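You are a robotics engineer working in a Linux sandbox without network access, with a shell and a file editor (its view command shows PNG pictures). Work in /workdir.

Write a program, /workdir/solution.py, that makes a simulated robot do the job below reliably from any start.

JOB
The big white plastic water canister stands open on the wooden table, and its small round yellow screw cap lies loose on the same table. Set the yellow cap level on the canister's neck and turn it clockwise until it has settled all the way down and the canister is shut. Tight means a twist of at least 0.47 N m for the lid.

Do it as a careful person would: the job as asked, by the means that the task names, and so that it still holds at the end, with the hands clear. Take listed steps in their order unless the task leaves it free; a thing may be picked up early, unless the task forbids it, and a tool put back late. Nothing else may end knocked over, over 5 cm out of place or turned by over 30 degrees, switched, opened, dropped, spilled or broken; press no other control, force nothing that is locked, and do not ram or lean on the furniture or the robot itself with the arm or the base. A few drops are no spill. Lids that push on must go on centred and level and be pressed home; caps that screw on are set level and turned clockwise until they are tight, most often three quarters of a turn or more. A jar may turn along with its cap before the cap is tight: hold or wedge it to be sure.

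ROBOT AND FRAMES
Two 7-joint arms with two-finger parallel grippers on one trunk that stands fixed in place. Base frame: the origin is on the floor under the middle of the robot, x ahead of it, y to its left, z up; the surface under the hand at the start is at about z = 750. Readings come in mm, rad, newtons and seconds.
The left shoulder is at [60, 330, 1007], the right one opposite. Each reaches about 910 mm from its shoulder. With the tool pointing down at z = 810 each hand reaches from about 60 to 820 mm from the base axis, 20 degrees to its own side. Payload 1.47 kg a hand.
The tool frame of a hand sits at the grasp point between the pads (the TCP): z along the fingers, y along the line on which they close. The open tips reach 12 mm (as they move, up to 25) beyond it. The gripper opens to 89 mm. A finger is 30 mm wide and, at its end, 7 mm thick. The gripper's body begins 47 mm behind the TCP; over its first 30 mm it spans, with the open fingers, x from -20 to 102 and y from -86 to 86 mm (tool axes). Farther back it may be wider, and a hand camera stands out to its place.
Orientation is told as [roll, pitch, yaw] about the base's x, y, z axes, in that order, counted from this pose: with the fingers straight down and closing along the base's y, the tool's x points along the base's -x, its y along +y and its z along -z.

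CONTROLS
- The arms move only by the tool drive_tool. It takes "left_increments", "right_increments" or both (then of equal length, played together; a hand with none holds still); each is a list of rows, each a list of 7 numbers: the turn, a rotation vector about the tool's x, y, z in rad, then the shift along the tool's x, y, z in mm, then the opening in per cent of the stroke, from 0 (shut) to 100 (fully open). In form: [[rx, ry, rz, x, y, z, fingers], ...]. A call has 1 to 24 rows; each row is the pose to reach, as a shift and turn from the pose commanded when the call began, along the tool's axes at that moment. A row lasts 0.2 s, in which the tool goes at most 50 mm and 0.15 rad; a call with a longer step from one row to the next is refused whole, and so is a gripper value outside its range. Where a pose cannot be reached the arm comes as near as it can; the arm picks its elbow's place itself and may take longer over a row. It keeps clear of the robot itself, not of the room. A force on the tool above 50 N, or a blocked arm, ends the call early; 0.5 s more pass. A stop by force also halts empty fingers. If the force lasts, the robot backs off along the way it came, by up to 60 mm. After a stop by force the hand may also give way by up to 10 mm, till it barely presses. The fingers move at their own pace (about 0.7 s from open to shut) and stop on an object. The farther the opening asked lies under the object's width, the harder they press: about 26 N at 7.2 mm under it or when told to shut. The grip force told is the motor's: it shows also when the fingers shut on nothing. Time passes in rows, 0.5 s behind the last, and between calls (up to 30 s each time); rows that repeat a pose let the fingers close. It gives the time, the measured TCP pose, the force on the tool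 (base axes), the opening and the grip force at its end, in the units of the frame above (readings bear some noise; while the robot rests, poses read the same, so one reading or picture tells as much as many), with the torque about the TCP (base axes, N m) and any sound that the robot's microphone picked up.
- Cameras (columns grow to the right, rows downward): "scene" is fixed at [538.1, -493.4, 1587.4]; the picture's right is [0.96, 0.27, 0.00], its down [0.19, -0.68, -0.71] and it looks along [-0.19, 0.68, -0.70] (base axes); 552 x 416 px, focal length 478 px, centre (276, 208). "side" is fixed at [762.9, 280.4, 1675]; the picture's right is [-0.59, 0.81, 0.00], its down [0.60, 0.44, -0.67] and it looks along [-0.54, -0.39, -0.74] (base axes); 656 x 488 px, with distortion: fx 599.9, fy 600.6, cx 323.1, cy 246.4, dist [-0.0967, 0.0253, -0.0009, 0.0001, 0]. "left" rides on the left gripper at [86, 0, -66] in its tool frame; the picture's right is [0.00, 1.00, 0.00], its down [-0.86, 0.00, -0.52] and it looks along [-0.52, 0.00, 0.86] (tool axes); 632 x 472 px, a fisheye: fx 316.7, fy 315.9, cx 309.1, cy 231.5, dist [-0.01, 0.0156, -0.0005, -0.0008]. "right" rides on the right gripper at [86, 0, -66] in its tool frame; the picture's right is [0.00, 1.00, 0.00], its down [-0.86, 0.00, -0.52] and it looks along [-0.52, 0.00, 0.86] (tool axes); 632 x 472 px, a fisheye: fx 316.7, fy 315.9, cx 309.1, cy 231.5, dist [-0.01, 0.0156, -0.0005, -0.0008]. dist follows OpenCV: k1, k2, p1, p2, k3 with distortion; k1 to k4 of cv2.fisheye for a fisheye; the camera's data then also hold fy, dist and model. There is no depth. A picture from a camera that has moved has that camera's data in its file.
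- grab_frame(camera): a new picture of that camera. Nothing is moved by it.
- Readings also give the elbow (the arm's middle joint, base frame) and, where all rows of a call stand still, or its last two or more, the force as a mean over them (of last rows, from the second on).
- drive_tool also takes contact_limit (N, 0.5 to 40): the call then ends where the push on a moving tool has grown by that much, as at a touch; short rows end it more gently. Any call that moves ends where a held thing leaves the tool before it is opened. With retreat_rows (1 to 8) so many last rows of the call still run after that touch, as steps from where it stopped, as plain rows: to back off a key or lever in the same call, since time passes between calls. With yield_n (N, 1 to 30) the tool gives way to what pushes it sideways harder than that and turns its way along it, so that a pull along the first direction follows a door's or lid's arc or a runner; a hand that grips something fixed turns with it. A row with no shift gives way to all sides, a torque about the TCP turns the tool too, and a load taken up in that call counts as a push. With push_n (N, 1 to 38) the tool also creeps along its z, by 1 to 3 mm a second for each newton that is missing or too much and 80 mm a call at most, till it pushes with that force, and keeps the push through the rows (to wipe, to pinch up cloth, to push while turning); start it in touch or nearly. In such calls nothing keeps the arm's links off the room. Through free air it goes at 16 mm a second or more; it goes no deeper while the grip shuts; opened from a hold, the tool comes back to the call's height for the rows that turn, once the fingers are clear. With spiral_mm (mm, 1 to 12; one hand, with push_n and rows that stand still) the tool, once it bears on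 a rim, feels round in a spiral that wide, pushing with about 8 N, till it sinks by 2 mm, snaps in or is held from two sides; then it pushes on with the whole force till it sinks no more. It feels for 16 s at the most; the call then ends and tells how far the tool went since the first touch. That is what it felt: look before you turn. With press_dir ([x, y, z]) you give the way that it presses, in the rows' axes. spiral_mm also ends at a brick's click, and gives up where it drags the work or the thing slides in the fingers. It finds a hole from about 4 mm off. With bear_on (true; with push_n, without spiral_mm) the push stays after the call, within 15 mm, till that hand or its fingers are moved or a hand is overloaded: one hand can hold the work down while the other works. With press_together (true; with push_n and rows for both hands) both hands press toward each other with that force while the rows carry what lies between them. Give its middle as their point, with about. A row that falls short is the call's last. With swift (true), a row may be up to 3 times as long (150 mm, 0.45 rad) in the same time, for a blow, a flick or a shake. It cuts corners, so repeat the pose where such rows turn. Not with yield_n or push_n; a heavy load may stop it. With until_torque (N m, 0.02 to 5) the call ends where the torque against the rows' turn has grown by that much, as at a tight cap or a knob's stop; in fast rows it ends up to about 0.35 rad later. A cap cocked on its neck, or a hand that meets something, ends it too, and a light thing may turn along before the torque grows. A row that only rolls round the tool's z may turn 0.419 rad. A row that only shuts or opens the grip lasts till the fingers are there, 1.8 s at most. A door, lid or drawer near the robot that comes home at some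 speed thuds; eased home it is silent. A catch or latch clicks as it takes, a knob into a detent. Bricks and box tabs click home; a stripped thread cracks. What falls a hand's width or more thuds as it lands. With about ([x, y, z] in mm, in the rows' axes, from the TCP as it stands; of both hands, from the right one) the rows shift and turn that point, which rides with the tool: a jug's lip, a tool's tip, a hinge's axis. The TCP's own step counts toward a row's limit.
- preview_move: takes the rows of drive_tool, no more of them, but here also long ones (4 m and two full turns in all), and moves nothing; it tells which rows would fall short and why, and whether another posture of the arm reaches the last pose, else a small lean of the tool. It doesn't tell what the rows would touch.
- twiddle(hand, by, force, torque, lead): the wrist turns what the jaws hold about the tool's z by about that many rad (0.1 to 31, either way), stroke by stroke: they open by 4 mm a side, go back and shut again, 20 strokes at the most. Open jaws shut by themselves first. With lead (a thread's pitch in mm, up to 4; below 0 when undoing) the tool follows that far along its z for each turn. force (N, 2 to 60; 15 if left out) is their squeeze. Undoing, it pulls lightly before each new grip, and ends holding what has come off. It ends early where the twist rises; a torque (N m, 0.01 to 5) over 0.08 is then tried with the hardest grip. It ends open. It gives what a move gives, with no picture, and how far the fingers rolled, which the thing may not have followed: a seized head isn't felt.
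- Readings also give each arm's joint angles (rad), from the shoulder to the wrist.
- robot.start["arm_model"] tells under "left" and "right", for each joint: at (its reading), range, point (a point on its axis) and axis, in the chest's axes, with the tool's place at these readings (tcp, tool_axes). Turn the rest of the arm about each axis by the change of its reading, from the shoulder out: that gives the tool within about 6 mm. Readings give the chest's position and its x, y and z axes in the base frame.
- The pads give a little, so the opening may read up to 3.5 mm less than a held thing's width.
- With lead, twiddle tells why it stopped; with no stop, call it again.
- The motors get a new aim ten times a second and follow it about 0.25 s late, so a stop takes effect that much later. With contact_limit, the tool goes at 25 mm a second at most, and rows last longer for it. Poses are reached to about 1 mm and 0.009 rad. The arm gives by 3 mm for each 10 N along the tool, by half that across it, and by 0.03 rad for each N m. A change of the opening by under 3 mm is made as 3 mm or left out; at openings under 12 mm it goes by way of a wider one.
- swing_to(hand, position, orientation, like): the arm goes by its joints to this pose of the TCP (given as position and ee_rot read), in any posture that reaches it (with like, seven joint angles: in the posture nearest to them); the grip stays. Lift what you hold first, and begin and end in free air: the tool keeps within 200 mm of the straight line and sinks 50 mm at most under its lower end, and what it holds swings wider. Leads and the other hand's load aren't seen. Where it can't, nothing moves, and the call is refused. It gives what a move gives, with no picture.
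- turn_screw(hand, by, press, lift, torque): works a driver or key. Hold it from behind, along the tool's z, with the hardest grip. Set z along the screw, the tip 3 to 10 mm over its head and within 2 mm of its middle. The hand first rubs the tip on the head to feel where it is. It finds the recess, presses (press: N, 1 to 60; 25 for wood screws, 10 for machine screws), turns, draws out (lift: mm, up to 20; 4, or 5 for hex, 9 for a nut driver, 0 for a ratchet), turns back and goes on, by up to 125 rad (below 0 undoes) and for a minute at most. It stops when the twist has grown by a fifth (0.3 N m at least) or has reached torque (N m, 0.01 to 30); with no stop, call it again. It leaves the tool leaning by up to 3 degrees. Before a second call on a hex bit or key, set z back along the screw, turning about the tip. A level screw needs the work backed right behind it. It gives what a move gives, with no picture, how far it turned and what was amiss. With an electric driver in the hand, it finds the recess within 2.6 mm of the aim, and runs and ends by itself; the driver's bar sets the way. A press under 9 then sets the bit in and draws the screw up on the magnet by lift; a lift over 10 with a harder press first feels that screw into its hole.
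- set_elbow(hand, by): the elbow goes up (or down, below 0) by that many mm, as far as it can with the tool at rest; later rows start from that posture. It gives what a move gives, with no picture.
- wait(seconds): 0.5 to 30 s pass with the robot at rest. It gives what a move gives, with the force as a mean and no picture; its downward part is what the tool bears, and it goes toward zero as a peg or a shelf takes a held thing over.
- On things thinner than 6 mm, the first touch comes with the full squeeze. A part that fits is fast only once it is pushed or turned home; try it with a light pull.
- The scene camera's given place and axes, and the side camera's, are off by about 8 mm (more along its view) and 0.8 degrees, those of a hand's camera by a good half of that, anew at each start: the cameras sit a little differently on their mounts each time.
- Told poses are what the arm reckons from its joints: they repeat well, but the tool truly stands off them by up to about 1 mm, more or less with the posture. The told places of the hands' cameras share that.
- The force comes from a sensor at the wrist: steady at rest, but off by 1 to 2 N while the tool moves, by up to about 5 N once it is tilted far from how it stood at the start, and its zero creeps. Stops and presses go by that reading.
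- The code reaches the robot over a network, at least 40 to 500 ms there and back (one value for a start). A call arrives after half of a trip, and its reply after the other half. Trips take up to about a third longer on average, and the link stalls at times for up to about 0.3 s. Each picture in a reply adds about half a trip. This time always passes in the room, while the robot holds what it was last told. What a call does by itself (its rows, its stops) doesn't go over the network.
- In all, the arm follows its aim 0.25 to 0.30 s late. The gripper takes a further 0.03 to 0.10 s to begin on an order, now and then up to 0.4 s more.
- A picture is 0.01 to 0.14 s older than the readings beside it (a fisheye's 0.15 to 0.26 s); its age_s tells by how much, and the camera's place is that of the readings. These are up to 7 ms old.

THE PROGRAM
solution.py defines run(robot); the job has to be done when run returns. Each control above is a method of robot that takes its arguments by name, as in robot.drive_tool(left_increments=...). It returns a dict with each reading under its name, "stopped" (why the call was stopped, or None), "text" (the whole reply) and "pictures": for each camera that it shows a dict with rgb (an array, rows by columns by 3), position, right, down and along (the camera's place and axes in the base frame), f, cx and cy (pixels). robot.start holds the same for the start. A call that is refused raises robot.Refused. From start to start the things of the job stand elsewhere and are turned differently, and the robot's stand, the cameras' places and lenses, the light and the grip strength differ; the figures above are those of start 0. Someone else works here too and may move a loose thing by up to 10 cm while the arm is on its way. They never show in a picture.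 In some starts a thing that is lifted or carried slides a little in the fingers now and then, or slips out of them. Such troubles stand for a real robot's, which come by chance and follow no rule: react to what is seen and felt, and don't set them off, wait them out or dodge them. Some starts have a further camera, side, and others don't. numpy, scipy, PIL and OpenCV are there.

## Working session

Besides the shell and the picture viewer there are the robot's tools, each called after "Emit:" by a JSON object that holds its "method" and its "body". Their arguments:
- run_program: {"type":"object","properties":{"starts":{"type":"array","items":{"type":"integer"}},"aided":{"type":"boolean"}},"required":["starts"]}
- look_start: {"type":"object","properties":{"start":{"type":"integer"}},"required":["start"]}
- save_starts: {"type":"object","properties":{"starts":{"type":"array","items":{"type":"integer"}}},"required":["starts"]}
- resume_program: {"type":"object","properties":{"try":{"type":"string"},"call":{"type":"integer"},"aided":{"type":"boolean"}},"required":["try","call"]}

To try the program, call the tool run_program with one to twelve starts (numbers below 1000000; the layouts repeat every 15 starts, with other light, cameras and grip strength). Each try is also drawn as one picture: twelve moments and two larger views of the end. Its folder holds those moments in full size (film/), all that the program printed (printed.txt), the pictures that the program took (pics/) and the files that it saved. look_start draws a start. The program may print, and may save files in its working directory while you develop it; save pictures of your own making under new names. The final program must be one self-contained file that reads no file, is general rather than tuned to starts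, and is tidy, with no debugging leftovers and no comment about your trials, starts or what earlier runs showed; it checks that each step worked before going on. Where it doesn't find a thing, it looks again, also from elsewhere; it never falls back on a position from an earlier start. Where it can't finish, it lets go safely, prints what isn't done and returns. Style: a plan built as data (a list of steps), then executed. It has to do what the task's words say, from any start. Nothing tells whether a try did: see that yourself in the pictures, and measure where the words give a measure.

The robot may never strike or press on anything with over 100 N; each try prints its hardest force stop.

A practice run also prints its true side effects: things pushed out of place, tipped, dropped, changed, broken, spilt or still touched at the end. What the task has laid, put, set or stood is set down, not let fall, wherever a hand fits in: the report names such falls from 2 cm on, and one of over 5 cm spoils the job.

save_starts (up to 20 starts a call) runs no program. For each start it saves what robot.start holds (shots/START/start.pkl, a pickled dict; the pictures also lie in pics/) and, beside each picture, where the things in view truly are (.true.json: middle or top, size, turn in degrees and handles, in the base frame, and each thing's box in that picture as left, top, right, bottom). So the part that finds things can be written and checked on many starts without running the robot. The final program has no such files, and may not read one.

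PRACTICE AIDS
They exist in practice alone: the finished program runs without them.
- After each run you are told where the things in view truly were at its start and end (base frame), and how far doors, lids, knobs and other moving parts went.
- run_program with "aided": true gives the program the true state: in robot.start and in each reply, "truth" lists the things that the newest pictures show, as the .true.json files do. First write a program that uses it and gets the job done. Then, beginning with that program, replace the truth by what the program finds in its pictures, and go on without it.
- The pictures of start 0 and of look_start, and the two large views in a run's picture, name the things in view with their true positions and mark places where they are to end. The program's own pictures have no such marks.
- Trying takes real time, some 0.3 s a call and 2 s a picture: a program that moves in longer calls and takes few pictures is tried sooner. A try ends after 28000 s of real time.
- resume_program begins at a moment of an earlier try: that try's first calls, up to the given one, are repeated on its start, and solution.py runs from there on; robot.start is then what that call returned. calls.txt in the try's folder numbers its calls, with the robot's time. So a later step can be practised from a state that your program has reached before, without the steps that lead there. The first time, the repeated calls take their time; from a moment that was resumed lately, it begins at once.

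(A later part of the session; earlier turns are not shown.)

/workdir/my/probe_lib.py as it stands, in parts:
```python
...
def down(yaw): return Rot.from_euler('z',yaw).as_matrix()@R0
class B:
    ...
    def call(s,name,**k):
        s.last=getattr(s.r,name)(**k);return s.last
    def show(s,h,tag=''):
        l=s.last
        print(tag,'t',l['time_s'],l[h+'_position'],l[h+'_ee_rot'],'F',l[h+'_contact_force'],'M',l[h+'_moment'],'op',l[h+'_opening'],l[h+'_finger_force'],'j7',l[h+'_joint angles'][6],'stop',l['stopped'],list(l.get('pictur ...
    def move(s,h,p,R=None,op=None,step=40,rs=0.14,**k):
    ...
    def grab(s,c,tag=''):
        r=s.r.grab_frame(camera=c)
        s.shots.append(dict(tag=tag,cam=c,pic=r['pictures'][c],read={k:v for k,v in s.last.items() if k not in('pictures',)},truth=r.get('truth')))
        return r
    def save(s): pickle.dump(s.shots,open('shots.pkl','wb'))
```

```bash
cd /workdir; ls runs/002_start0 runs/002_start0/pics | head -70; head -c 3500 runs/002_start0/printed.txt; head -20 runs/002_start0/calls.txt | cut -c1-200
cat > my/show.py <<'E'
import pickle, numpy as np, cv2, sys
d=pickle.load(open(sys.argv[1]+'/shots.pkl','rb'))
sel=[int(x) for x in sys.argv[2].split(',')] if len(sys.argv)>2 else range(len(d))
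ims=[]
for i in sel:
    s=d[i];im=s['pic']['rgb'][:,:,::-1].copy();im=cv2.resize(im,(632,472))
    cv2.putText(im,f"{i} {s['cam']} {s['tag']}",(5,25),0,0.7,(0,0,255),2);ims.append(im)
while len(ims)%3: ims.append(ims[0]*0)
cv2.imwrite('my/z.png',np.vstack([np.hstack(ims[i:i+3]) for i in range(0,len(ims),3)]))
E
python3 my/show.py runs/002_start0 0,1,2,3,4,5,6,9,10
```

```text
runs/002_start0:
calls.txt
film
film.png
pics
printed.txt
shots.pkl
solution.py

runs/002_start0/pics:
000_left.json
000_left.png
000_right.json
000_right.png
000_scene.json
000_scene.png
000_side.json
000_side.png
003_right.json
003_right.png
006_right.json
006_right.png
008_right.json
008_right.png
010_right.json
010_right.png
013_right.json
013_right.png
015_right.json
015_right.png
016_left.json
016_left.png
017_scene.json
017_scene.png
018_side.json
018_side.png
023_right.json
023_right.png
026_right.json
026_right.png
027_left.json
027_left.png
028_scene.json
028_scene.png
029_side.json
029_side.png
031_right.json
031_right.png
032_left.json
032_left.png
033_scene.json
033_scene.png
034_side.json
034_side.png
037_right.json
037_right.png
[{'name': 'deionised water jug', 'centre': [493.0, 84.0, 884.0], 'size': [170.0, 118.0, 268.0], 'yaw': 61.0, 'tilt': 0, 'foot_top_z': [750.0, 1018.0], 'handles': [[527.0, 145.0, 921.0]]}]
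time_s: 2.0
left_position: [329.8, 380.5, 1250.0]
left_ee_rot: [-0.003, 0.0, -0.003]
left_contact_force: [0.5, -0.3, -0.1]
left_moment: [0.04, 0.07, -0.01]
left_opening: 88.9
left_finger_force: 0.2
left_joint angles: [0.73, -0.586, -0.469, 1.625, -0.279, 2.035, -2.943]
left_elbow: [-16.0, 430.1, 1277.1]
right_position: [301.8, -107.4, 1301.3]
right_ee_rot: [0.0, 0.0, 0.0]
right_contact_force: [0.1, 0.0, 0.0]
right_moment: [-0.01, 0.02, 0.01]
right_opening: 88.9
right_finger_force: 0.1
right_joint angles: [0.646, -0.18, 0.077, 1.206, 0.016, 2.114, -2.414]
right_elbow: [57.1, -327.0, 1305.0]
left joints allow a turn about the tool's z of: [1.047, -6.283]
chest position: [0.2, 0.0, 1007.0]
chest axes: [[1.0, 0.0, 0.0], [0.0, 1.0, 0.0001], [0.0, -0.0001, 1.0]]
dict_keys(['stopped', 'text', 'time_s', 'left_position', 'left_ee_rot', 'left_contact_force', 'left_moment', 'left_opening', 'left_finger_force', 'left_joint angles', 'left_elbow', 'right_position', 'right_ee_rot', 'right_contact_force', 'right_moment', 'right_opening', 'right_finger_force', 'right_joint angles', 'right_elbow', "left joints allow a turn about the tool's z of", 'chest position', 'chest axes', 'truth', 'pictures']) []
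view t 4.6 [492.7, 84.9, 1094.1] [0.0, -0.001, 0.599] F [-0.2, 0.1, -0.3] M [0.0, -0.02, 0.0] op 88.9 0.0 j7 -2.943 stop None []
view t 6.4 [493.2, 83.7, 1093.6] [-0.002, -0.002, -0.004] F [-0.5, 0.0, 0.1] M [0.0, -0.07, 0.0] op 88.9 0.1 j7 -2.36 stop None []
view t 8.9 [493.0, 83.9, 1095.4] [0.0, 0.0, -0.995] F [-0.5, 0.0, 0.5] M [0.0, -0.08, 0.0] op 88.9 0.0 j7 -1.398 stop None []
view t 11.3 [493.4, 84.1, 1093.1] [-0.003, 0.0, -2.0] F [-0.5, 0.0, 0.2] M [0.0, -0.08, 0.0] op 88.9 0.1 j7 -0.436 stop None []
view t 13.7 [492.4, 83.6, 1094.2] [0.003, 0.002, -3.004] F [-0.2, -0.1, 0.0] M [0.01, -0.03, 0.0] op 88.9 0.1 j7 0.541 stop None []
view t 16.1 [493.5, 84.0, 1094.4] [-0.002, 0.0, 2.284] F [-0.2, -0.1, 0.2] M [0.01, -0.03, 0.0] op 88.9 0.1 j7 1.487 stop None []
taken dict_keys(['stopped', 'text', 'taken', 'truth', 'pictures'])
view t 29.7 [512.6, -124.6, 851.0] [0.002, 0.0, -0.002] F [-0.1, -0.1, -0.3] M [0.01, -0.02, 0.0] op 88.9 0.0 j7 -2.733 stop None []
view t 33.4 [512.5, -124.5, 849.9] [0.0, 0.004, -1.571] F [-0.4, -0.3, -0.2] M [0.04, -0.06, 0.01] op 88.9 0.0 j7 -1.201 stop None []
cap top t 40.2 [512.1, -125.3, 796.6] [-0.001, 0.0, -0.002] F [-0.1, -0.1, 0.6] M [0.01, -0.02, 0.01] op 0.0 19.8 j7 -2.721 stop stopped in row 7 (right hand): the force on the tool changed by as much as was asked; the commanded pose now lies on the row's line, as far along as the tool got []
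time_s: 40.2
left_position: [329.4, 380.1, 1250.0]
left_ee_rot: [-0.002, 0.0, -0.002]
left_contact_force: [0.1, 0.0, -0.2]
left_moment: [0.0, 0.02, 0.0]
left_opening: 88.9
left_finger_force: 0.0
left_joint angles: [0.728, -0.588, -0.466, 1.628, -0.281, 2.035, -2.939]
left_elbow: [-16.0, 429.8, 1277.0]
right_position: [512.1, -125.3, 796.6]
right_ee_rot: [-0.001, 0.0, -0.002]
right_contact_force: [-0.1, -0.1, 0.6]
right_moment: [0.01, -0.02, 0.01]
right_opening: 0.0
right_finger_force: 19.8
right_joint angles: [0.449, 0.344, -0.023, 2.133, 0.009, 0.667, -2.721]
right_elbow: [193.9, -267.1, 1265.0]
right joints allow a turn about the tool's z of: [6.283, -0.349]
chest position: [0.2, 0.1, 1007.0]
1 2.0 s drive_tool
2 4.6 s drive_tool
3 4.7 s grab_frame
4 6.4 s drive_tool
5 6.5 s grab_frame
6 8.9 s drive_tool
7 9.0 s grab_frame
8 11.3 s drive_tool
9 11.4 s grab_frame
10 13.7 s drive_tool
11 13.8 s grab_frame
12 16.1 s drive_tool
13 16.2 s grab_frame
14 16.4 s grab_frame
15 16.5 s grab_frame
16 16.7 s grab_frame
17 20.4 s drive_tool
18 24.1 s drive_tool
19 26.7 s drive_tool
20 26.8 s grab_frame
```

View /workdir/my/z.png

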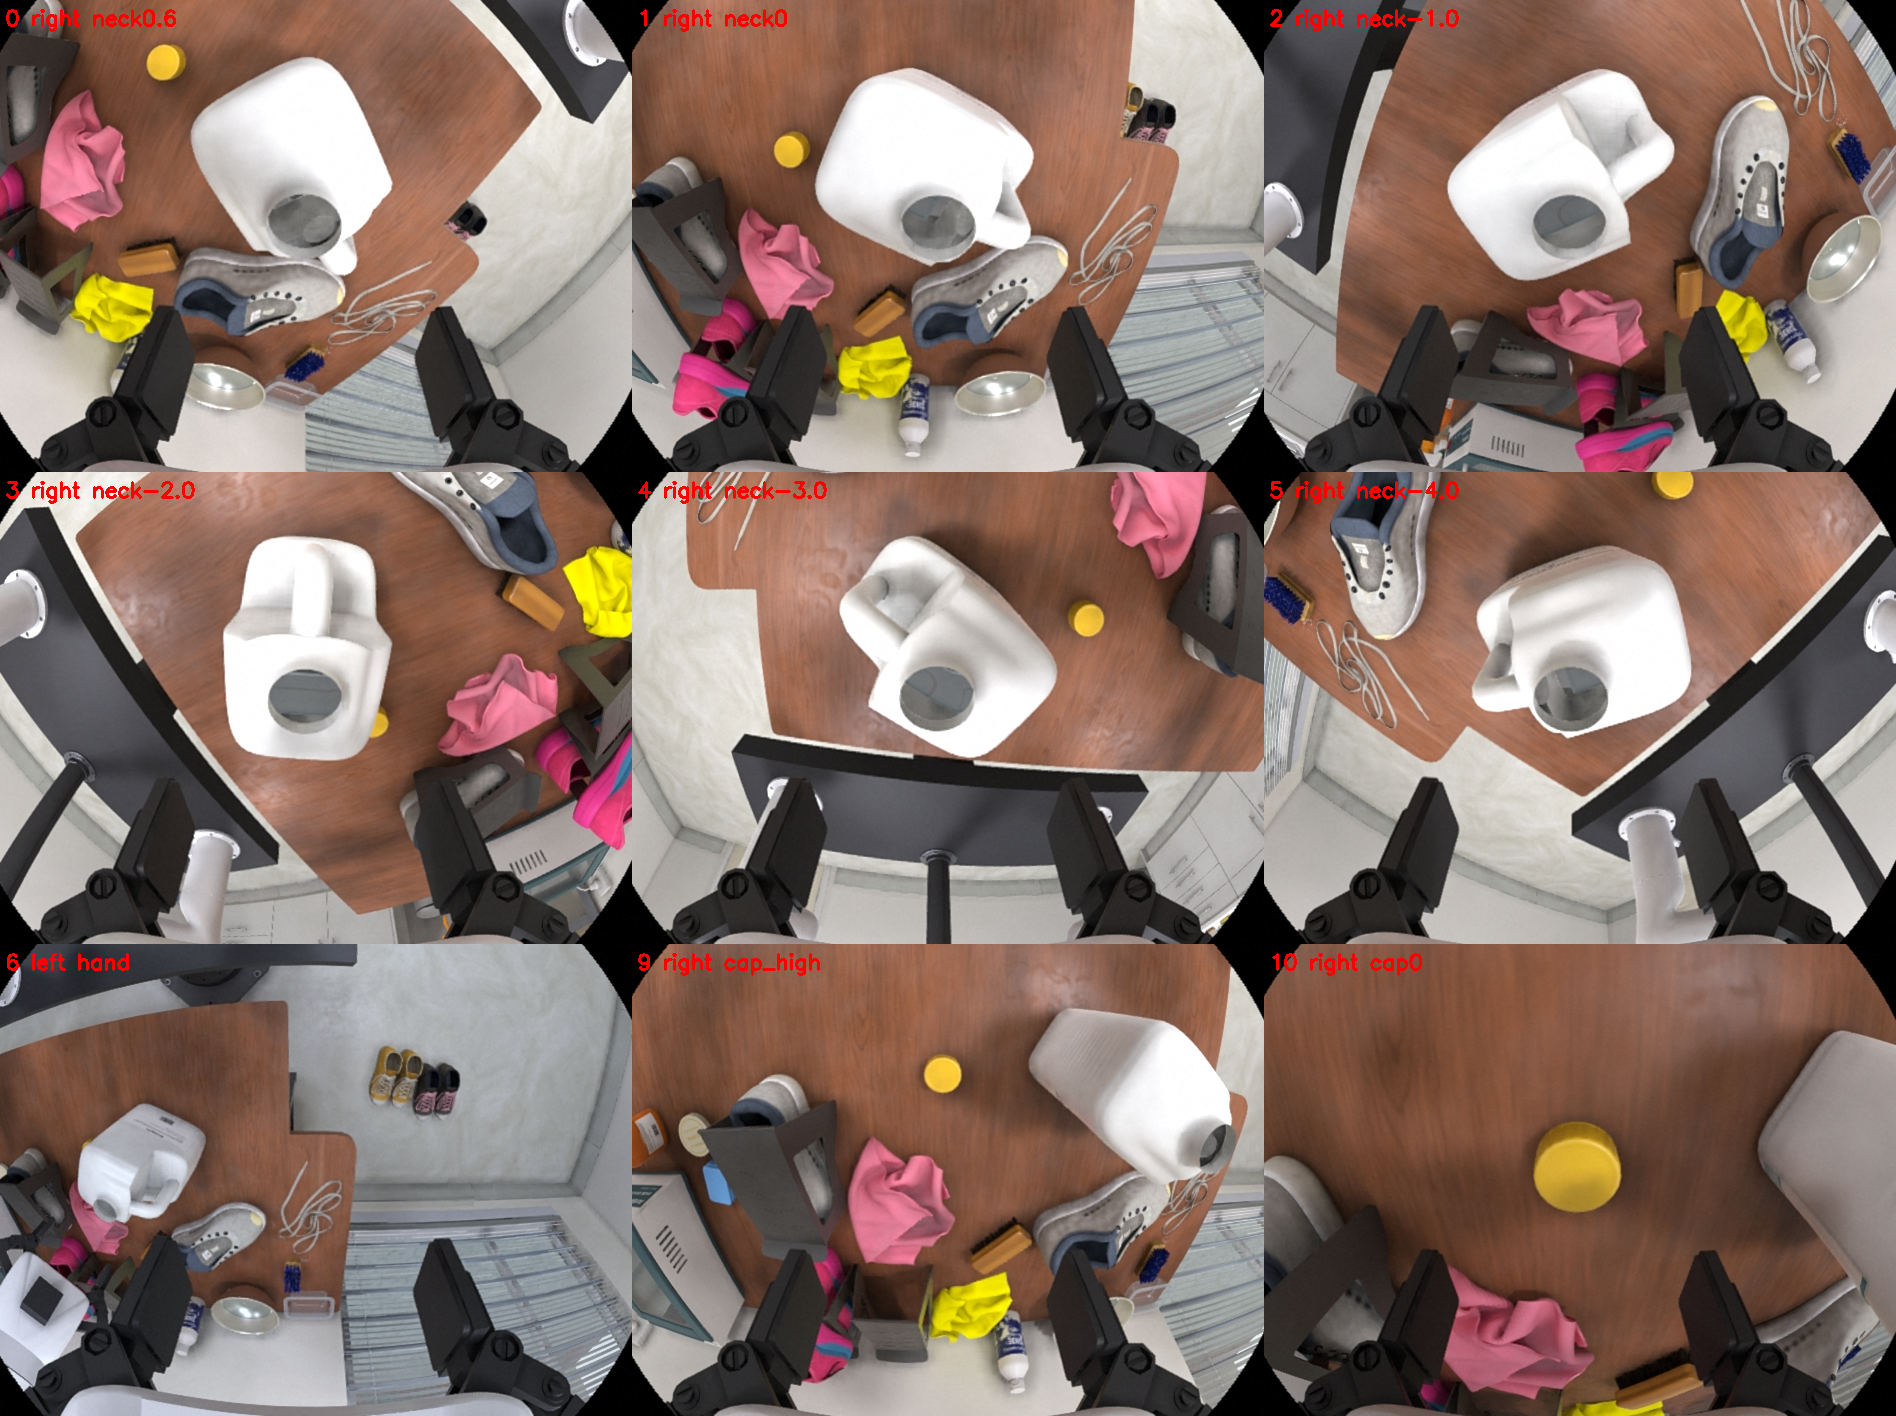

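```bash
cd /workdir; python3 my/show.py runs/002_start0 11,12,13,14,15,16,17,18,8
```

```text
(no output)
```

View /workdir/my/z.png

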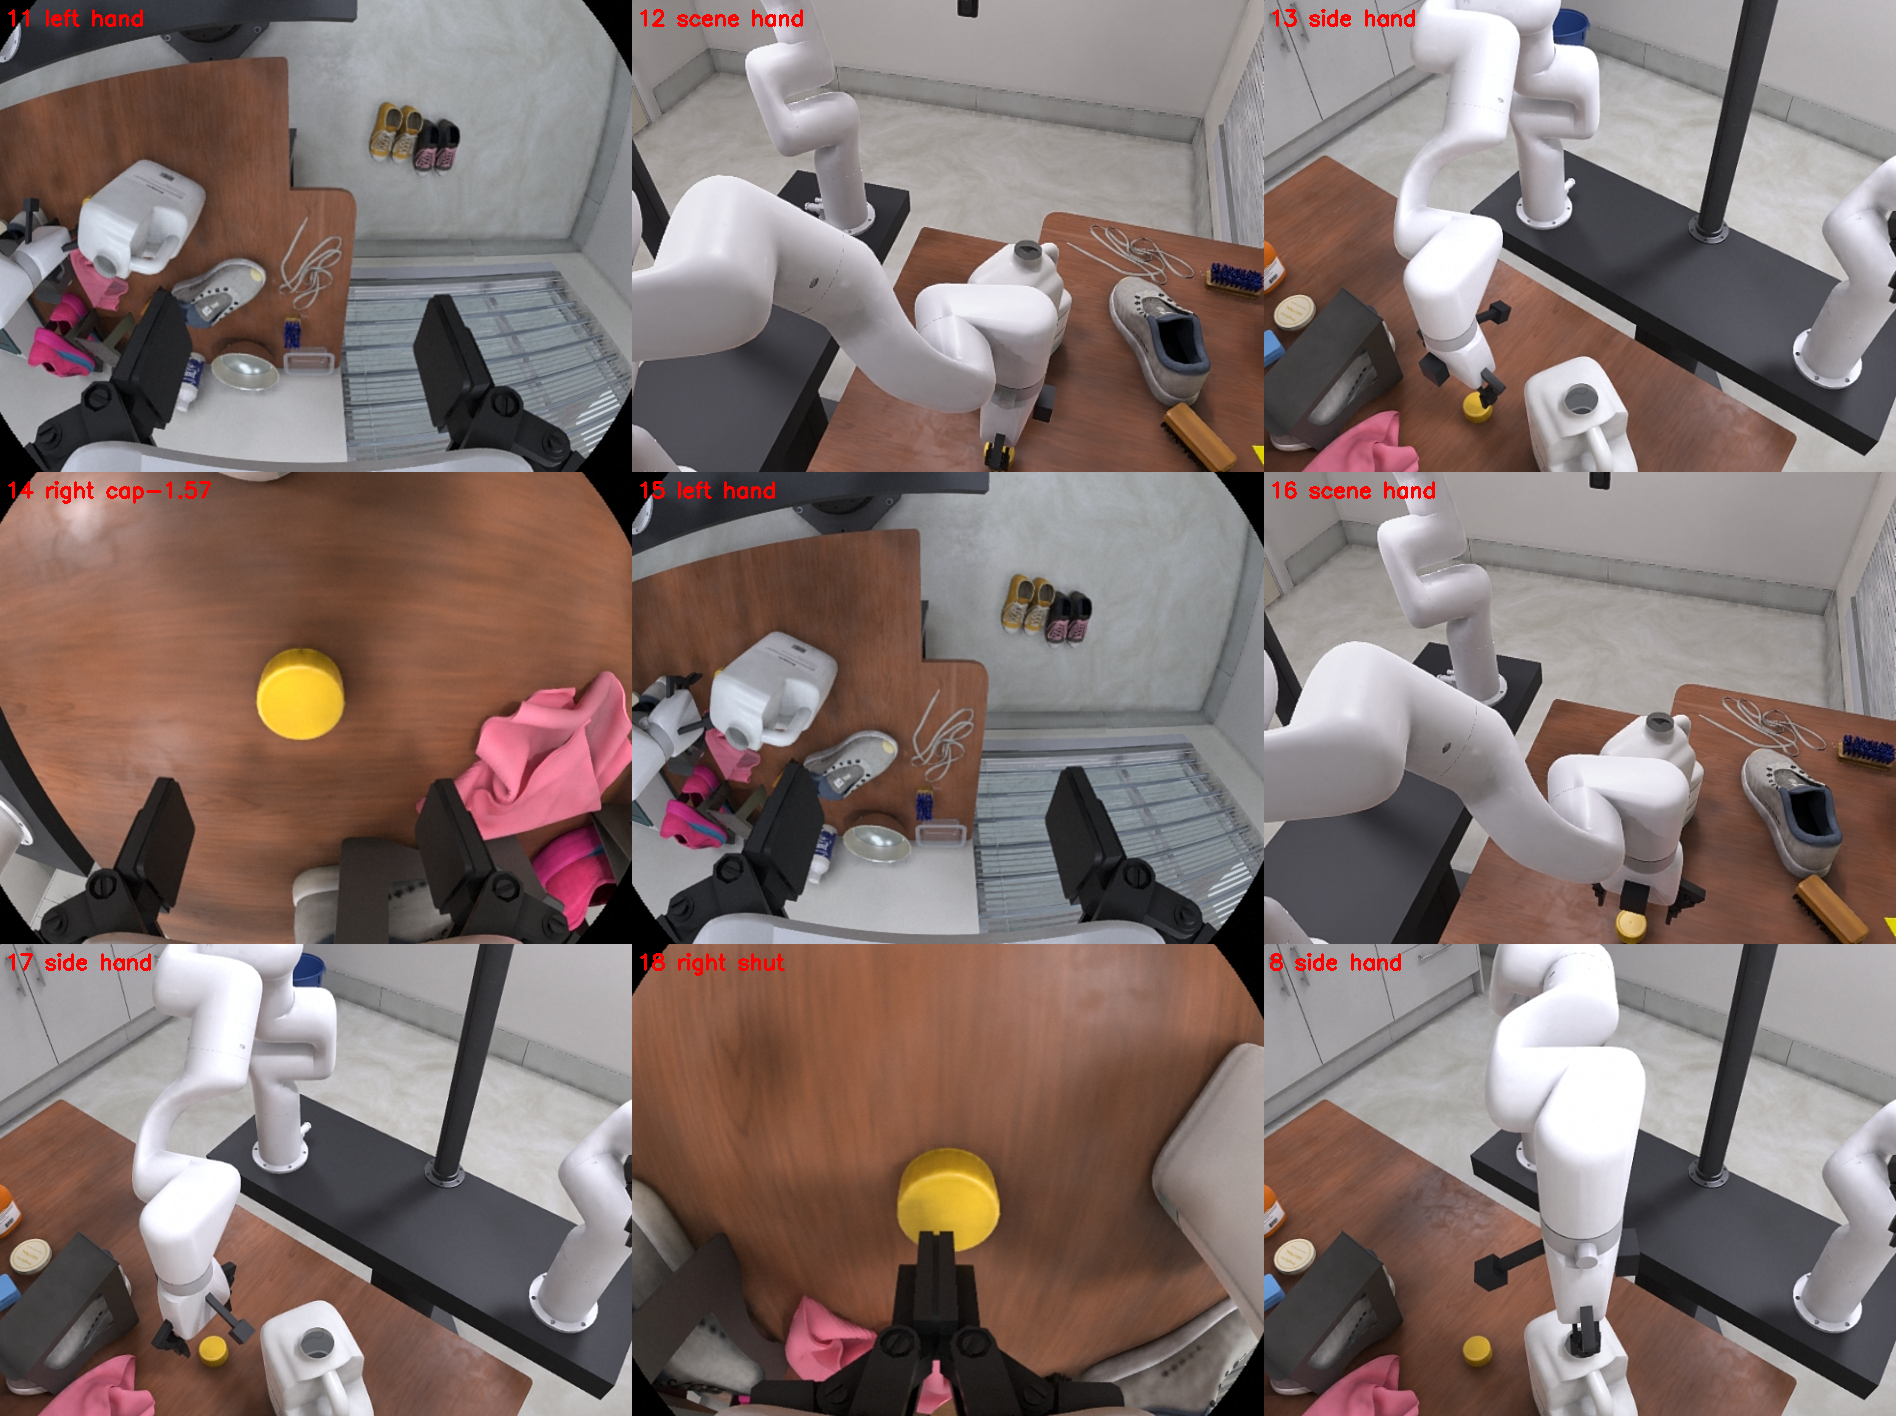

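```bash
cd /workdir; cat > my/p2.py <<'E'
def run(robot):
    b=B(robot)
    C=np.array([493,84,1018.]);cap=np.array([510,-120,762.])
    b.move('left',[330,300,1250],down(0))
    b.move('right',[510,-120,1000],down(0),op=75)
    b.move('right',[510,-120,820],down(0))
    b.move('right',[510,-120,778],down(0),step=10);b.show('right','at');b.grab('right','pre')
    b.call('drive_tool',right_increments=[[0,0,0,0,0,0,0]]);b.op['right']=0;b.show('right','shut');b.grab('right','shut')
    b.move('right',[510,-120,1080],down(0));b.show('right','up');b.grab('right','up')
    b.move('right',[493,84,1075],down(0.6));b.show('right','over');b.grab('right','over')
    b.move('right',[493,84,1056],down(0.6));b.show('right','over')
    b.move('right',[493,84,1020],down(0.6),step=2,contact_limit=3);b.show('right','touch');b.grab('right','touch');b.grab('side','touch')
    b.call('drive_tool',right_increments=[[0,0,0,0,0,0,0]]*5,push_n=5);b.show('right','push');print(b.last['text'].split('\n')[-1])
    for i in range(18):
        b.call('drive_tool',right_increments=[[0,0,0.1*k,0,0,0,0] for k in (1,2,3,3,3)],push_n=5,until_torque=0.5);b.show('right',f'turn{i}')
        print('   ',b.last['text'].split('\n')[-1],[(t['name'],t['centre'],t['yaw']) for t in b.last['truth']])
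        if i%4==0:b.grab('right',f'turn{i}')
        if b.last['stopped']:break
    b.grab('right','end');b.grab('side','end');b.grab('left','end')
    b.save()
E
cat my/geo.py my/probe_lib.py my/p2.py > solution.py
```

```text
(no output)
```

Emit:
{"method": "run_program", "body": {"starts": [0], "aided": true}}

```text
start 0: the program crashed; ended at 22 s after 17 calls; force stops 0; side effects: water can/cap is still touched; picture: runs/003_start0/film.png
truly, at the start (base frame, mm): deionised water jug middle [493.0, 84.0, 884.0], turned 61.0 degrees
truly, at the end (base frame, mm): deionised water jug middle [493.0, 84.0, 884.0], turned 61.0 degrees; lid middle [493.0, 84.0, 1013.0], turned -73.0 degrees; unlaced sneaker middle [731.0, 164.0, 814.0], turned 112.0 degrees; horsehair brush middle [798.0, -20.0, 771.0], turned -44.0 degrees; microfibre cloth middle [720.0, -197.0, 762.0], its own corners [[652.0, -251.0, 757.0], [732.0, -135.0, 768.0], [836.0, -174.0, 752.0], [696.0, -109.0, 768.0]], 44% lying open
at t 7.7 [510.0, -119.9, 778.6] [0.0, 0.0, 0.0] F [0.0, -0.1, 0.3] M [0.01, -0.01, 0.0] op 66.8 0.2 j7 -2.744 stop None []
shut t 9.5 [510.0, -119.5, 778.5] [0.0, 0.0, 0.0] F [-0.1, 0.0, 0.1] M [0.0, -0.01, 0.0] op 47.6 25.8 j7 -2.744 stop None []
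up t 12.0 [508.7, -121.1, 1080.2] [0.002, -0.003, 0.0] F [-0.5, -0.3, 0.4] M [0.04, -0.09, 0.0] op 47.6 26.0 j7 -2.707 stop None []
over t 14.1 [493.0, 84.7, 1074.4] [-0.002, -0.002, 0.597] F [-0.1, -0.3, 0.6] M [0.04, -0.03, 0.01] op 47.6 26.2 j7 -2.953 stop None []
over t 15.2 [492.9, 83.7, 1055.8] [-0.002, -0.002, 0.606] F [-0.1, -0.5, -0.3] M [0.06, -0.02, 0.0] op 47.6 26.0 j7 -2.962 stop None []
touch t 18.6 [492.9, 83.6, 1030.7] [0.002, 0.0, 0.597] F [-0.2, -0.3, 0.3] M [0.09, 0.02, -0.01] op 47.6 25.6 j7 -2.953 stop stopped in row 14 (right hand): the force on the tool changed by as much as was asked; the commanded pose now lies on the row's line, as far along as the tool got []
push t 20.6 [492.9, 83.5, 1030.6] [0.009, -0.002, 0.597] F [-1.3, -1.3, 5.7] M [0.21, 0.23, 0.03] op 47.6 26.1 j7 -2.957 stop None []
chest axes: [[1.0, 0.0, 0.0001], [0.0, 1.0, 0.0001], [-0.0001, -0.0001, 1.0]]
turn0 t 22.3 [492.8, 83.5, 1030.4] [0.01, -0.002, 0.302] F [-1.6, -2.1, 5.8] M [0.29, 0.15, -0.01] op 47.6 25.9 j7 -2.67 stop None []
Traceback (most recent call last):
  File "solution.py", line 82, in run
    print('   ',b.last['text'].split('\n')[-1],[(t['name'],t['centre'],t['yaw']) for t in b.last['truth']])
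                                                                       ~^^^^^^^
KeyError: 'yaw'
```

```bash
cd /workdir; sed -i "s/\[(t\['name'\],t\['centre'\],t\['yaw'\]) for t in b.last\['truth'\]\]/[(t['name'][:6],t.get('centre'),t.get('yaw')) for t in b.last['truth'] if t['name'][:3] in('dei','lid')]/; s/print('   ',b.last\['text'\].split('\\\\n')\[-1\],/print('   ',/" my/p2.py; grep -n truth my/p2.py; cat my/geo.py my/probe_lib.py my/p2.py > solution.py
```

```text
16:        print('   ',[(t['name'][:6],t.get('centre'),t.get('yaw')) for t in b.last['truth'] if t['name'][:3] in('dei','lid')])
```

Emit:
{"method": "run_program", "body": {"starts": [0], "aided": true}}

```text
start 0: the program ran to its end; ended at 47 s after 38 calls; force stops 0; side effects: water can/cap is still touched; picture: runs/004_start0/film.png
truly, at the start (base frame, mm): deionised water jug middle [493.0, 84.0, 884.0], turned 61.0 degrees
truly, at the end (base frame, mm): deionised water jug middle [493.0, 84.0, 884.0], turned 61.0 degrees; lid middle [493.0, 84.0, 1011.0], turned 49.0 degrees; unlaced sneaker middle [731.0, 164.0, 814.0], turned 112.0 degrees; horsehair brush middle [798.0, -20.0, 771.0], turned -44.0 degrees; microfibre cloth middle [720.0, -197.0, 762.0], its own corners [[652.0, -251.0, 757.0], [732.0, -135.0, 768.0], [836.0, -174.0, 752.0], [696.0, -109.0, 768.0]], 44% lying open
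urn4 t 29.1 [492.7, 83.9, 1029.4] [0.012, -0.002, -0.902] F [-3.8, -3.0, 5.2] M [0.24, -0.21, 0.03] op 47.6 26.3 j7 -1.494 stop None []
    [('deioni', [493.0, 84.0, 884.0], 61.0), ('lid', [493.0, 84.0, 1013.0], -141.0)]
turn5 t 30.9 [492.8, 83.9, 1029.4] [0.012, -0.002, -1.197] F [-4.1, -2.7, 5.4] M [0.14, -0.3, 0.03] op 47.6 25.7 j7 -1.204 stop None []
    [('deioni', [493.0, 84.0, 884.0], 61.0), ('lid', [493.0, 84.0, 1012.0], -158.0)]
turn6 t 32.6 [493.0, 84.0, 1029.2] [0.009, 0.0, -1.501] F [-3.4, -2.1, 4.9] M [0.03, -0.43, 0.01] op 47.6 26.2 j7 -0.909 stop None []
    [('deioni', [493.0, 84.0, 884.0], 61.0), ('lid', [493.0, 84.0, 1012.0], -175.0)]
turn7 t 34.2 [493.0, 84.1, 1029.0] [0.01, -0.002, -1.801] F [-1.9, -0.8, 5.3] M [-0.02, -0.1, 0.0] op 47.6 25.9 j7 -0.616 stop None []
    [('deioni', [493.0, 84.0, 884.0], 61.0), ('lid', [493.0, 84.0, 1012.0], 168.0)]
turn8 t 35.9 [493.0, 84.0, 1028.8] [0.012, 0.002, -2.1] F [-1.8, -1.6, 5.8] M [-0.2, -0.26, 0.05] op 47.6 25.6 j7 -0.326 stop None []
    [('deioni', [493.0, 84.0, 884.0], 61.0), ('lid', [493.0, 84.0, 1012.0], 151.0)]
turn9 t 37.7 [493.0, 83.9, 1028.7] [0.009, 0.002, -2.397] F [-1.6, -0.5, 5.5] M [-0.22, -0.2, 0.05] op 47.6 25.8 j7 -0.04 stop None []
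    [('deioni', [493.0, 84.0, 884.0], 61.0), ('lid', [493.0, 84.0, 1012.0], 134.0)]
turn10 t 39.3 [493.1, 84.0, 1028.4] [0.01, 0.0, -2.698] F [-1.5, -0.5, 5.3] M [-0.37, -0.25, 0.03] op 47.6 25.9 j7 0.253 stop None []
    [('deioni', [493.0, 84.0, 884.0], 61.0), ('lid', [493.0, 84.0, 1011.0], 117.0)]
turn11 t 41.0 [493.4, 84.1, 1028.3] [0.012, 0.002, -3.002] F [-1.4, 0.2, 4.8] M [-0.43, -0.1, 0.05] op 47.6 25.6 j7 0.546 stop None []
    [('deioni', [493.0, 84.0, 884.0], 61.0), ('lid', [493.0, 84.0, 1011.0], 99.0)]
turn12 t 42.6 [493.5, 84.1, 1028.1] [0.012, 0.002, 2.981] F [-0.8, -0.2, 4.8] M [-0.25, 0.0, 0.03] op 47.6 25.9 j7 0.836 stop None []
    [('deioni', [493.0, 84.0, 884.0], 61.0), ('lid', [493.0, 84.0, 1011.0], 82.0)]
turn13 t 44.5 [493.6, 84.0, 1027.9] [0.01, 0.0, 2.686] F [0.2, 0.7, 4.8] M [-0.43, 0.03, 0.02] op 47.6 26.3 j7 1.119 stop None []
    [('deioni', [493.0, 84.0, 884.0], 61.0), ('lid', [493.0, 84.0, 1011.0], 65.0)]
turn14 t 46.0 [493.4, 83.7, 1027.5] [0.01, 0.0, 2.4] F [-0.6, 0.7, 0.4] M [-0.04, 0.0, 0.07] op 47.6 26.4 j7 1.395 stop stopped in row 4 (right hand): the torque grew by the amount asked; the commanded pose is now the measured one []
    [('deioni', [493.0, 84.0, 884.0], 61.0), ('lid', [493.0, 84.0, 1011.0], 49.0)]
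```

```bash
cd /workdir; tail -8 runs/004_start0/calls.txt; python3 my/show.py runs/004_start0 0,1,3,4,5,9,10,11,12
```

```text
31 41.0 s drive_tool
32 42.6 s drive_tool
33 42.7 s grab_frame
34 44.5 s drive_tool
35 46.0 s drive_tool
36 46.1 s grab_frame
37 46.3 s grab_frame
38 46.4 s grab_frame
```

View /workdir/my/z.png

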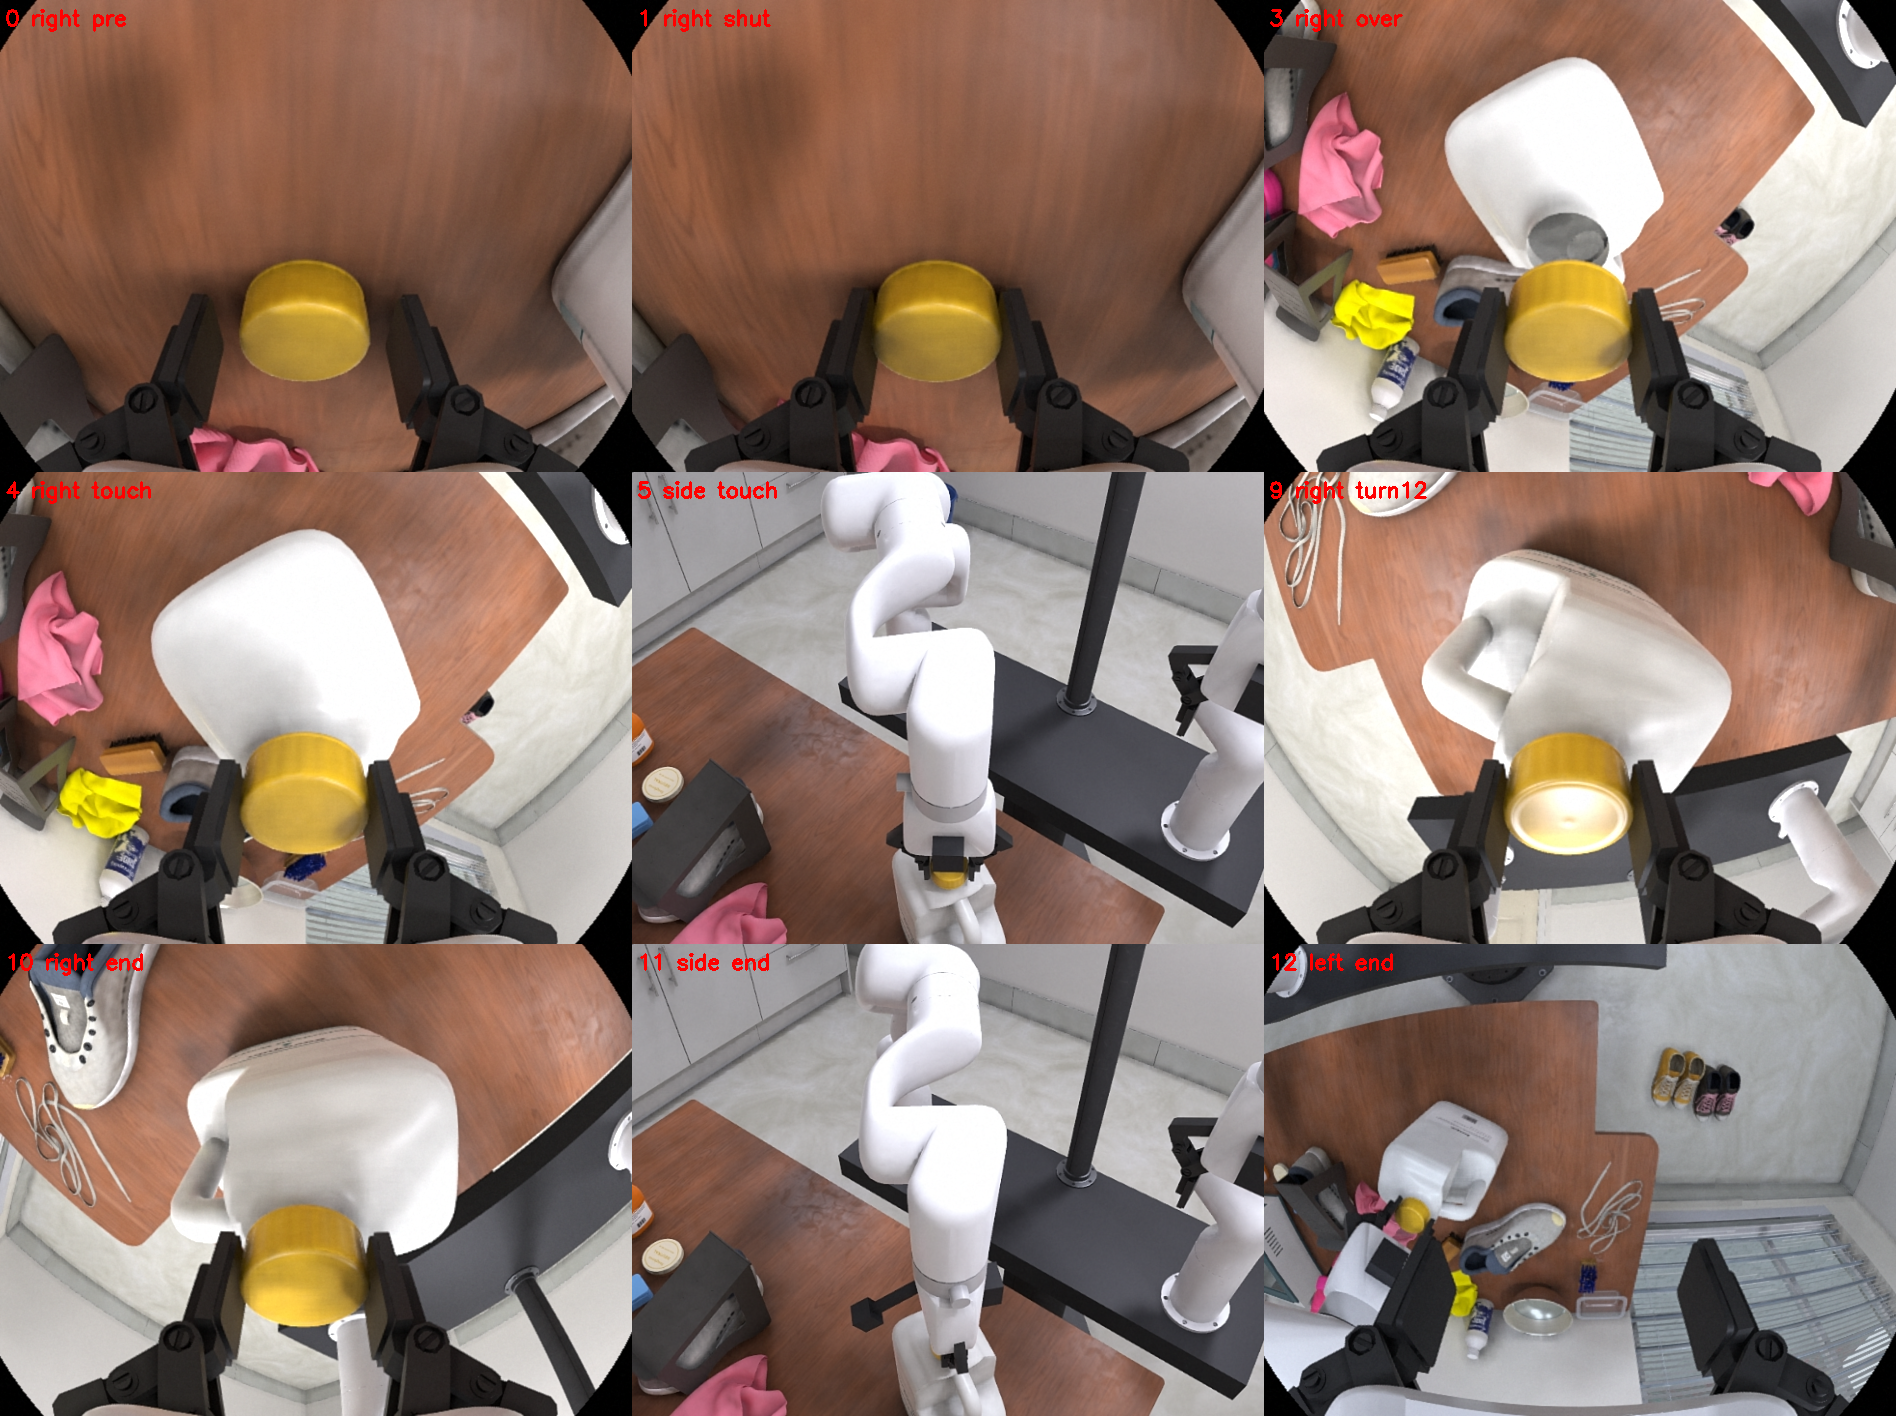

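```bash
cd /workdir; cat > my/p3.py <<'E'
def run(robot):
    b=B(robot);b.op['right']=0
    for i in range(22):
        a=0.1 if i<2 else 0.03
        b.call('drive_tool',right_increments=[[0,0,a,0,0,0,0]]*3)
        l=b.last
        print(i,l['right_position'][2],l['right_ee_rot'][2],'F',l['right_contact_force'],'Mz',l['right_moment'][2],l['stopped'],[(t['name'][:3],t.get('centre')[2],t.get('yaw')) for t in b.last['truth'] if t['name'][:3] in('dei','lid')],[x for x in l['text'].split('\n') if 'sound' in x or 'hear' in x])
E
cat my/geo.py my/probe_lib.py my/p3.py > solution.py
```

```text
(no output)
```

Emit:
{"method": "resume_program", "body": {"try": "runs/004_start0", "call": 34, "aided": true}}

```text
start 0: the program ran to its end; ended at 72 s after 22 calls; force stops 0; side effects: water can/cap is still touched; picture: runs/005_start0/film.png
truly, at the start (base frame, mm): deionised water jug middle [493.0, 84.0, 884.0], turned 61.0 degrees
truly, at the end (base frame, mm): deionised water jug middle [493.0, 84.0, 884.0], turned 51.0 degrees; lid middle [493.0, 84.0, 1011.0], turned 32.0 degrees; unlaced sneaker middle [731.0, 164.0, 814.0], turned 112.0 degrees; horsehair brush middle [798.0, -20.0, 771.0], turned -44.0 degrees; microfibre cloth middle [720.0, -197.0, 762.0], its own corners [[652.0, -251.0, 757.0], [732.0, -135.0, 768.0], [836.0, -174.0, 752.0], [696.0, -109.0, 768.0]], 44% lying open
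0 1027.9 2.586 F [0.2, 1.2, 4.2] Mz 0.11 None [('dei', 884.0, 61.0), ('lid', 1011.0, 60.0)] []
1 1027.8 2.492 F [1.5, 1.4, 4.3] Mz 0.3 None [('dei', 884.0, 61.0), ('lid', 1011.0, 54.0)] []
2 1027.7 2.468 F [1.0, 1.5, 4.3] Mz 0.34 None [('dei', 884.0, 61.0), ('lid', 1011.0, 53.0)] []
3 1027.6 2.437 F [-0.3, 0.0, 4.4] Mz 0.42 None [('dei', 884.0, 61.0), ('lid', 1011.0, 51.0)] []
4 1027.7 2.405 F [0.5, 0.6, 4.6] Mz 0.42 None [('dei', 884.0, 61.0), ('lid', 1011.0, 50.0)] []
5 1027.7 2.382 F [0.9, 0.4, 3.9] Mz 0.51 None [('dei', 884.0, 61.0), ('lid', 1011.0, 49.0)] []
6 1027.6 2.353 F [0.8, 0.1, 4.3] Mz 0.58 None [('dei', 884.0, 61.0), ('lid', 1011.0, 47.0)] []
7 1027.5 2.323 F [-0.3, -0.6, 4.3] Mz 0.59 None [('dei', 884.0, 61.0), ('lid', 1011.0, 46.0)] []
8 1027.6 2.292 F [0.9, -0.3, 3.8] Mz 0.65 None [('dei', 884.0, 61.0), ('lid', 1011.0, 44.0)] []
9 1027.4 2.265 F [0.8, -0.9, 4.0] Mz 0.71 None [('dei', 884.0, 61.0), ('lid', 1011.0, 44.0)] []
10 1027.5 2.237 F [0.0, -1.3, 4.1] Mz 0.72 None [('dei', 884.0, 61.0), ('lid', 1011.0, 42.0)] []
11 1027.4 2.204 F [0.4, -0.4, 4.4] Mz 0.62 None [('dei', 884.0, 60.0), ('lid', 1011.0, 41.0)] []
12 1027.3 2.175 F [-1.9, -0.8, 3.0] Mz 0.66 None [('dei', 884.0, 60.0), ('lid', 1011.0, 41.0)] []
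13 1027.2 2.145 F [-0.5, -0.9, 3.4] Mz 0.63 None [('dei', 884.0, 60.0), ('lid', 1011.0, 41.0)] []
14 1027.2 2.113 F [-0.6, -1.0, 3.4] Mz 0.66 None [('dei', 884.0, 60.0), ('lid', 1011.0, 41.0)] []
15 1027.2 2.084 F [0.5, 0.3, 3.1] Mz 0.58 None [('dei', 884.0, 60.0), ('lid', 1011.0, 41.0)] []
16 1027.2 2.054 F [0.3, 0.1, 3.0] Mz 0.62 None [('dei', 884.0, 58.0), ('lid', 1011.0, 40.0)] []
17 1027.2 2.024 F [0.0, 0.6, 3.4] Mz 0.7 None [('dei', 884.0, 57.0), ('lid', 1011.0, 38.0)] []
18 1027.2 1.991 F [0.1, -0.7, 3.6] Mz 0.61 None [('dei', 884.0, 56.0), ('lid', 1011.0, 36.0)] []
19 1027.2 1.966 F [0.1, -0.4, 3.7] Mz 0.71 None [('dei', 884.0, 54.0), ('lid', 1011.0, 35.0)] []
20 1027.2 1.93 F [-0.5, -0.9, 3.9] Mz 0.62 None [('dei', 884.0, 53.0), ('lid', 1011.0, 33.0)] []
21 1027.2 1.904 F [0.6, 1.5, 4.1] Mz 0.58 None [('dei', 884.0, 52.0), ('lid', 1011.0, 32.0)] []
```

```bash
cd /workdir; cat > my/p3.py <<'E'
def run(robot):
    b=B(robot);b.op['right']=0
    for i in range(30):
        a=0.1 if i<2 else 0.04
        push=15 if i<17 else 32
        b.call('drive_tool',right_increments=[[0,0,a,0,0,0,0]]*3,push_n=push)
        l=b.last
        print(i,l['right_position'][2],l['right_ee_rot'][2],'F',l['right_contact_force'],'Mz',l['right_moment'][2],l['stopped'],[(t.get('centre')[2],t.get('yaw')) for t in b.last['truth'] if t['name'][:3] in('dei','lid')],[x for x in l['text'].split('\n')[20:] if not x.startswith('chest')])
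E
cat my/geo.py my/probe_lib.py my/p3.py > solution.py
```

```text
(no output)
```

Emit:
{"method": "resume_program", "body": {"try": "runs/004_start0", "call": 34, "aided": true}}

```text
start 0: the program ran to its end; ended at 82 s after 30 calls; force stops 0; side effects: water can is still touched; water can/cap is still touched; picture: runs/006_start0/film.png
truly, at the start (base frame, mm): deionised water jug middle [493.0, 84.0, 884.0], turned 61.0 degrees
truly, at the end (base frame, mm): deionised water jug middle [493.0, 89.0, 884.0], turned 54.0 degrees; lid middle [493.0, 89.0, 1011.0], turned 31.0 degrees; unlaced sneaker middle [731.0, 164.0, 814.0], turned 112.0 degrees; horsehair brush middle [798.0, -20.0, 771.0], turned -44.0 degrees; shoelace middle [693.0, 384.0, 752.0]; microfibre cloth middle [720.0, -197.0, 762.0], its own corners [[652.0, -251.0, 757.0], [732.0, -135.0, 768.0], [836.0, -174.0, 752.0], [696.0, -109.0, 768.0]], 44% lying open
.5] Mz 0.14 None [(884.0, 61.0), (1011.0, 60.0)] []
1 1027.6 2.494 F [-2.6, -2.3, 14.8] Mz 0.32 None [(884.0, 61.0), (1011.0, 54.0)] []
2 1027.6 2.452 F [-2.9, -2.2, 14.6] Mz 0.41 None [(884.0, 61.0), (1011.0, 52.0)] []
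3 1027.5 2.421 F [-3.2, -2.2, 15.0] Mz 0.48 None [(884.0, 61.0), (1011.0, 50.0)] []
4 1027.4 2.382 F [-2.5, -2.3, 15.3] Mz 0.54 None [(884.0, 61.0), (1011.0, 48.0)] []
5 1027.3 2.34 F [-2.5, -2.7, 14.8] Mz 0.58 None [(884.0, 61.0), (1011.0, 46.0)] []
6 1027.2 2.302 F [-3.0, -3.3, 15.1] Mz 0.65 None [(884.0, 61.0), (1011.0, 45.0)] []
7 1027.1 2.265 F [-3.5, -3.6, 14.9] Mz 0.61 None [(884.0, 61.0), (1011.0, 44.0)] []
8 1026.4 2.215 F [-3.9, -5.0, 15.1] Mz 0.46 None [(884.0, 61.0), (1011.0, 44.0)] []
9 1026.2 2.175 F [-3.7, -4.9, 14.9] Mz 0.4 None [(884.0, 61.0), (1011.0, 44.0)] []
10 1025.9 2.138 F [-3.2, -4.2, 14.6] Mz 0.55 None [(884.0, 61.0), (1011.0, 44.0)] []
11 1025.8 2.1 F [-3.8, -5.0, 15.2] Mz 0.58 None [(884.0, 60.0), (1011.0, 42.0)] []
12 1025.6 2.065 F [-2.8, -3.4, 14.9] Mz 0.56 None [(884.0, 59.0), (1011.0, 41.0)] []
13 1025.5 2.026 F [-3.4, -4.0, 15.2] Mz 0.76 None [(884.0, 59.0), (1011.0, 40.0)] []
14 1025.5 1.984 F [-3.0, -2.3, 15.6] Mz 0.67 None [(884.0, 57.0), (1011.0, 38.0)] []
15 1025.3 1.946 F [-2.2, -3.3, 14.0] Mz 0.82 None [(884.0, 57.0), (1011.0, 36.0)] []
16 1025.3 1.913 F [-2.6, -2.0, 14.6] Mz 0.82 None [(884.0, 57.0), (1011.0, 35.0)] []
17 1024.1 1.859 F [-7.8, -5.4, 29.3] Mz 0.47 None [(884.0, 57.0), (1010.0, 34.0)] []
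18 1020.7 1.813 F [-7.7, -5.5, 28.8] Mz 0.22 None [(884.0, 57.0), (1010.0, 34.0)] []
19 1016.4 1.772 F [-8.2, -5.9, 29.9] Mz 0.27 None [(884.0, 57.0), (1010.0, 34.0)] []
20 1012.7 1.728 F [-6.3, -3.9, 28.1] Mz 0.18 None [(884.0, 57.0), (1011.0, 34.0)] []
21 1012.1 1.698 F [-9.1, -5.7, 31.7] Mz 0.37 None [(884.0, 57.0), (1011.0, 34.0)] []
22 1012.0 1.663 F [-9.3, -4.2, 31.4] Mz 0.46 None [(884.0, 56.0), (1011.0, 33.0)] []
23 1011.9 1.632 F [-7.0, -2.2, 32.0] Mz 0.66 None [(884.0, 55.0), (1011.0, 32.0)] []
24 1012.0 1.593 F [-5.5, -0.1, 32.2] Mz 0.72 None [(884.0, 55.0), (1011.0, 32.0)] []
25 1012.0 1.557 F [-6.0, -0.4, 32.1] Mz 0.84 None [(884.0, 55.0), (1011.0, 32.0)] []
26 1012.1 1.52 F [-5.3, 0.0, 32.1] Mz 0.86 None [(884.0, 55.0), (1011.0, 32.0)] []
27 1012.4 1.475 F [-6.2, 0.3, 31.7] Mz 0.83 None [(884.0, 55.0), (1011.0, 32.0)] []
28 1012.5 1.431 F [-6.4, -0.2, 33.1] Mz 0.8 None [(884.0, 54.0), (1011.0, 32.0)] []
29 1012.9 1.396 F [-6.6, -0.6, 31.9] Mz 0.88 None [(884.0, 54.0), (1011.0, 31.0)] []
```

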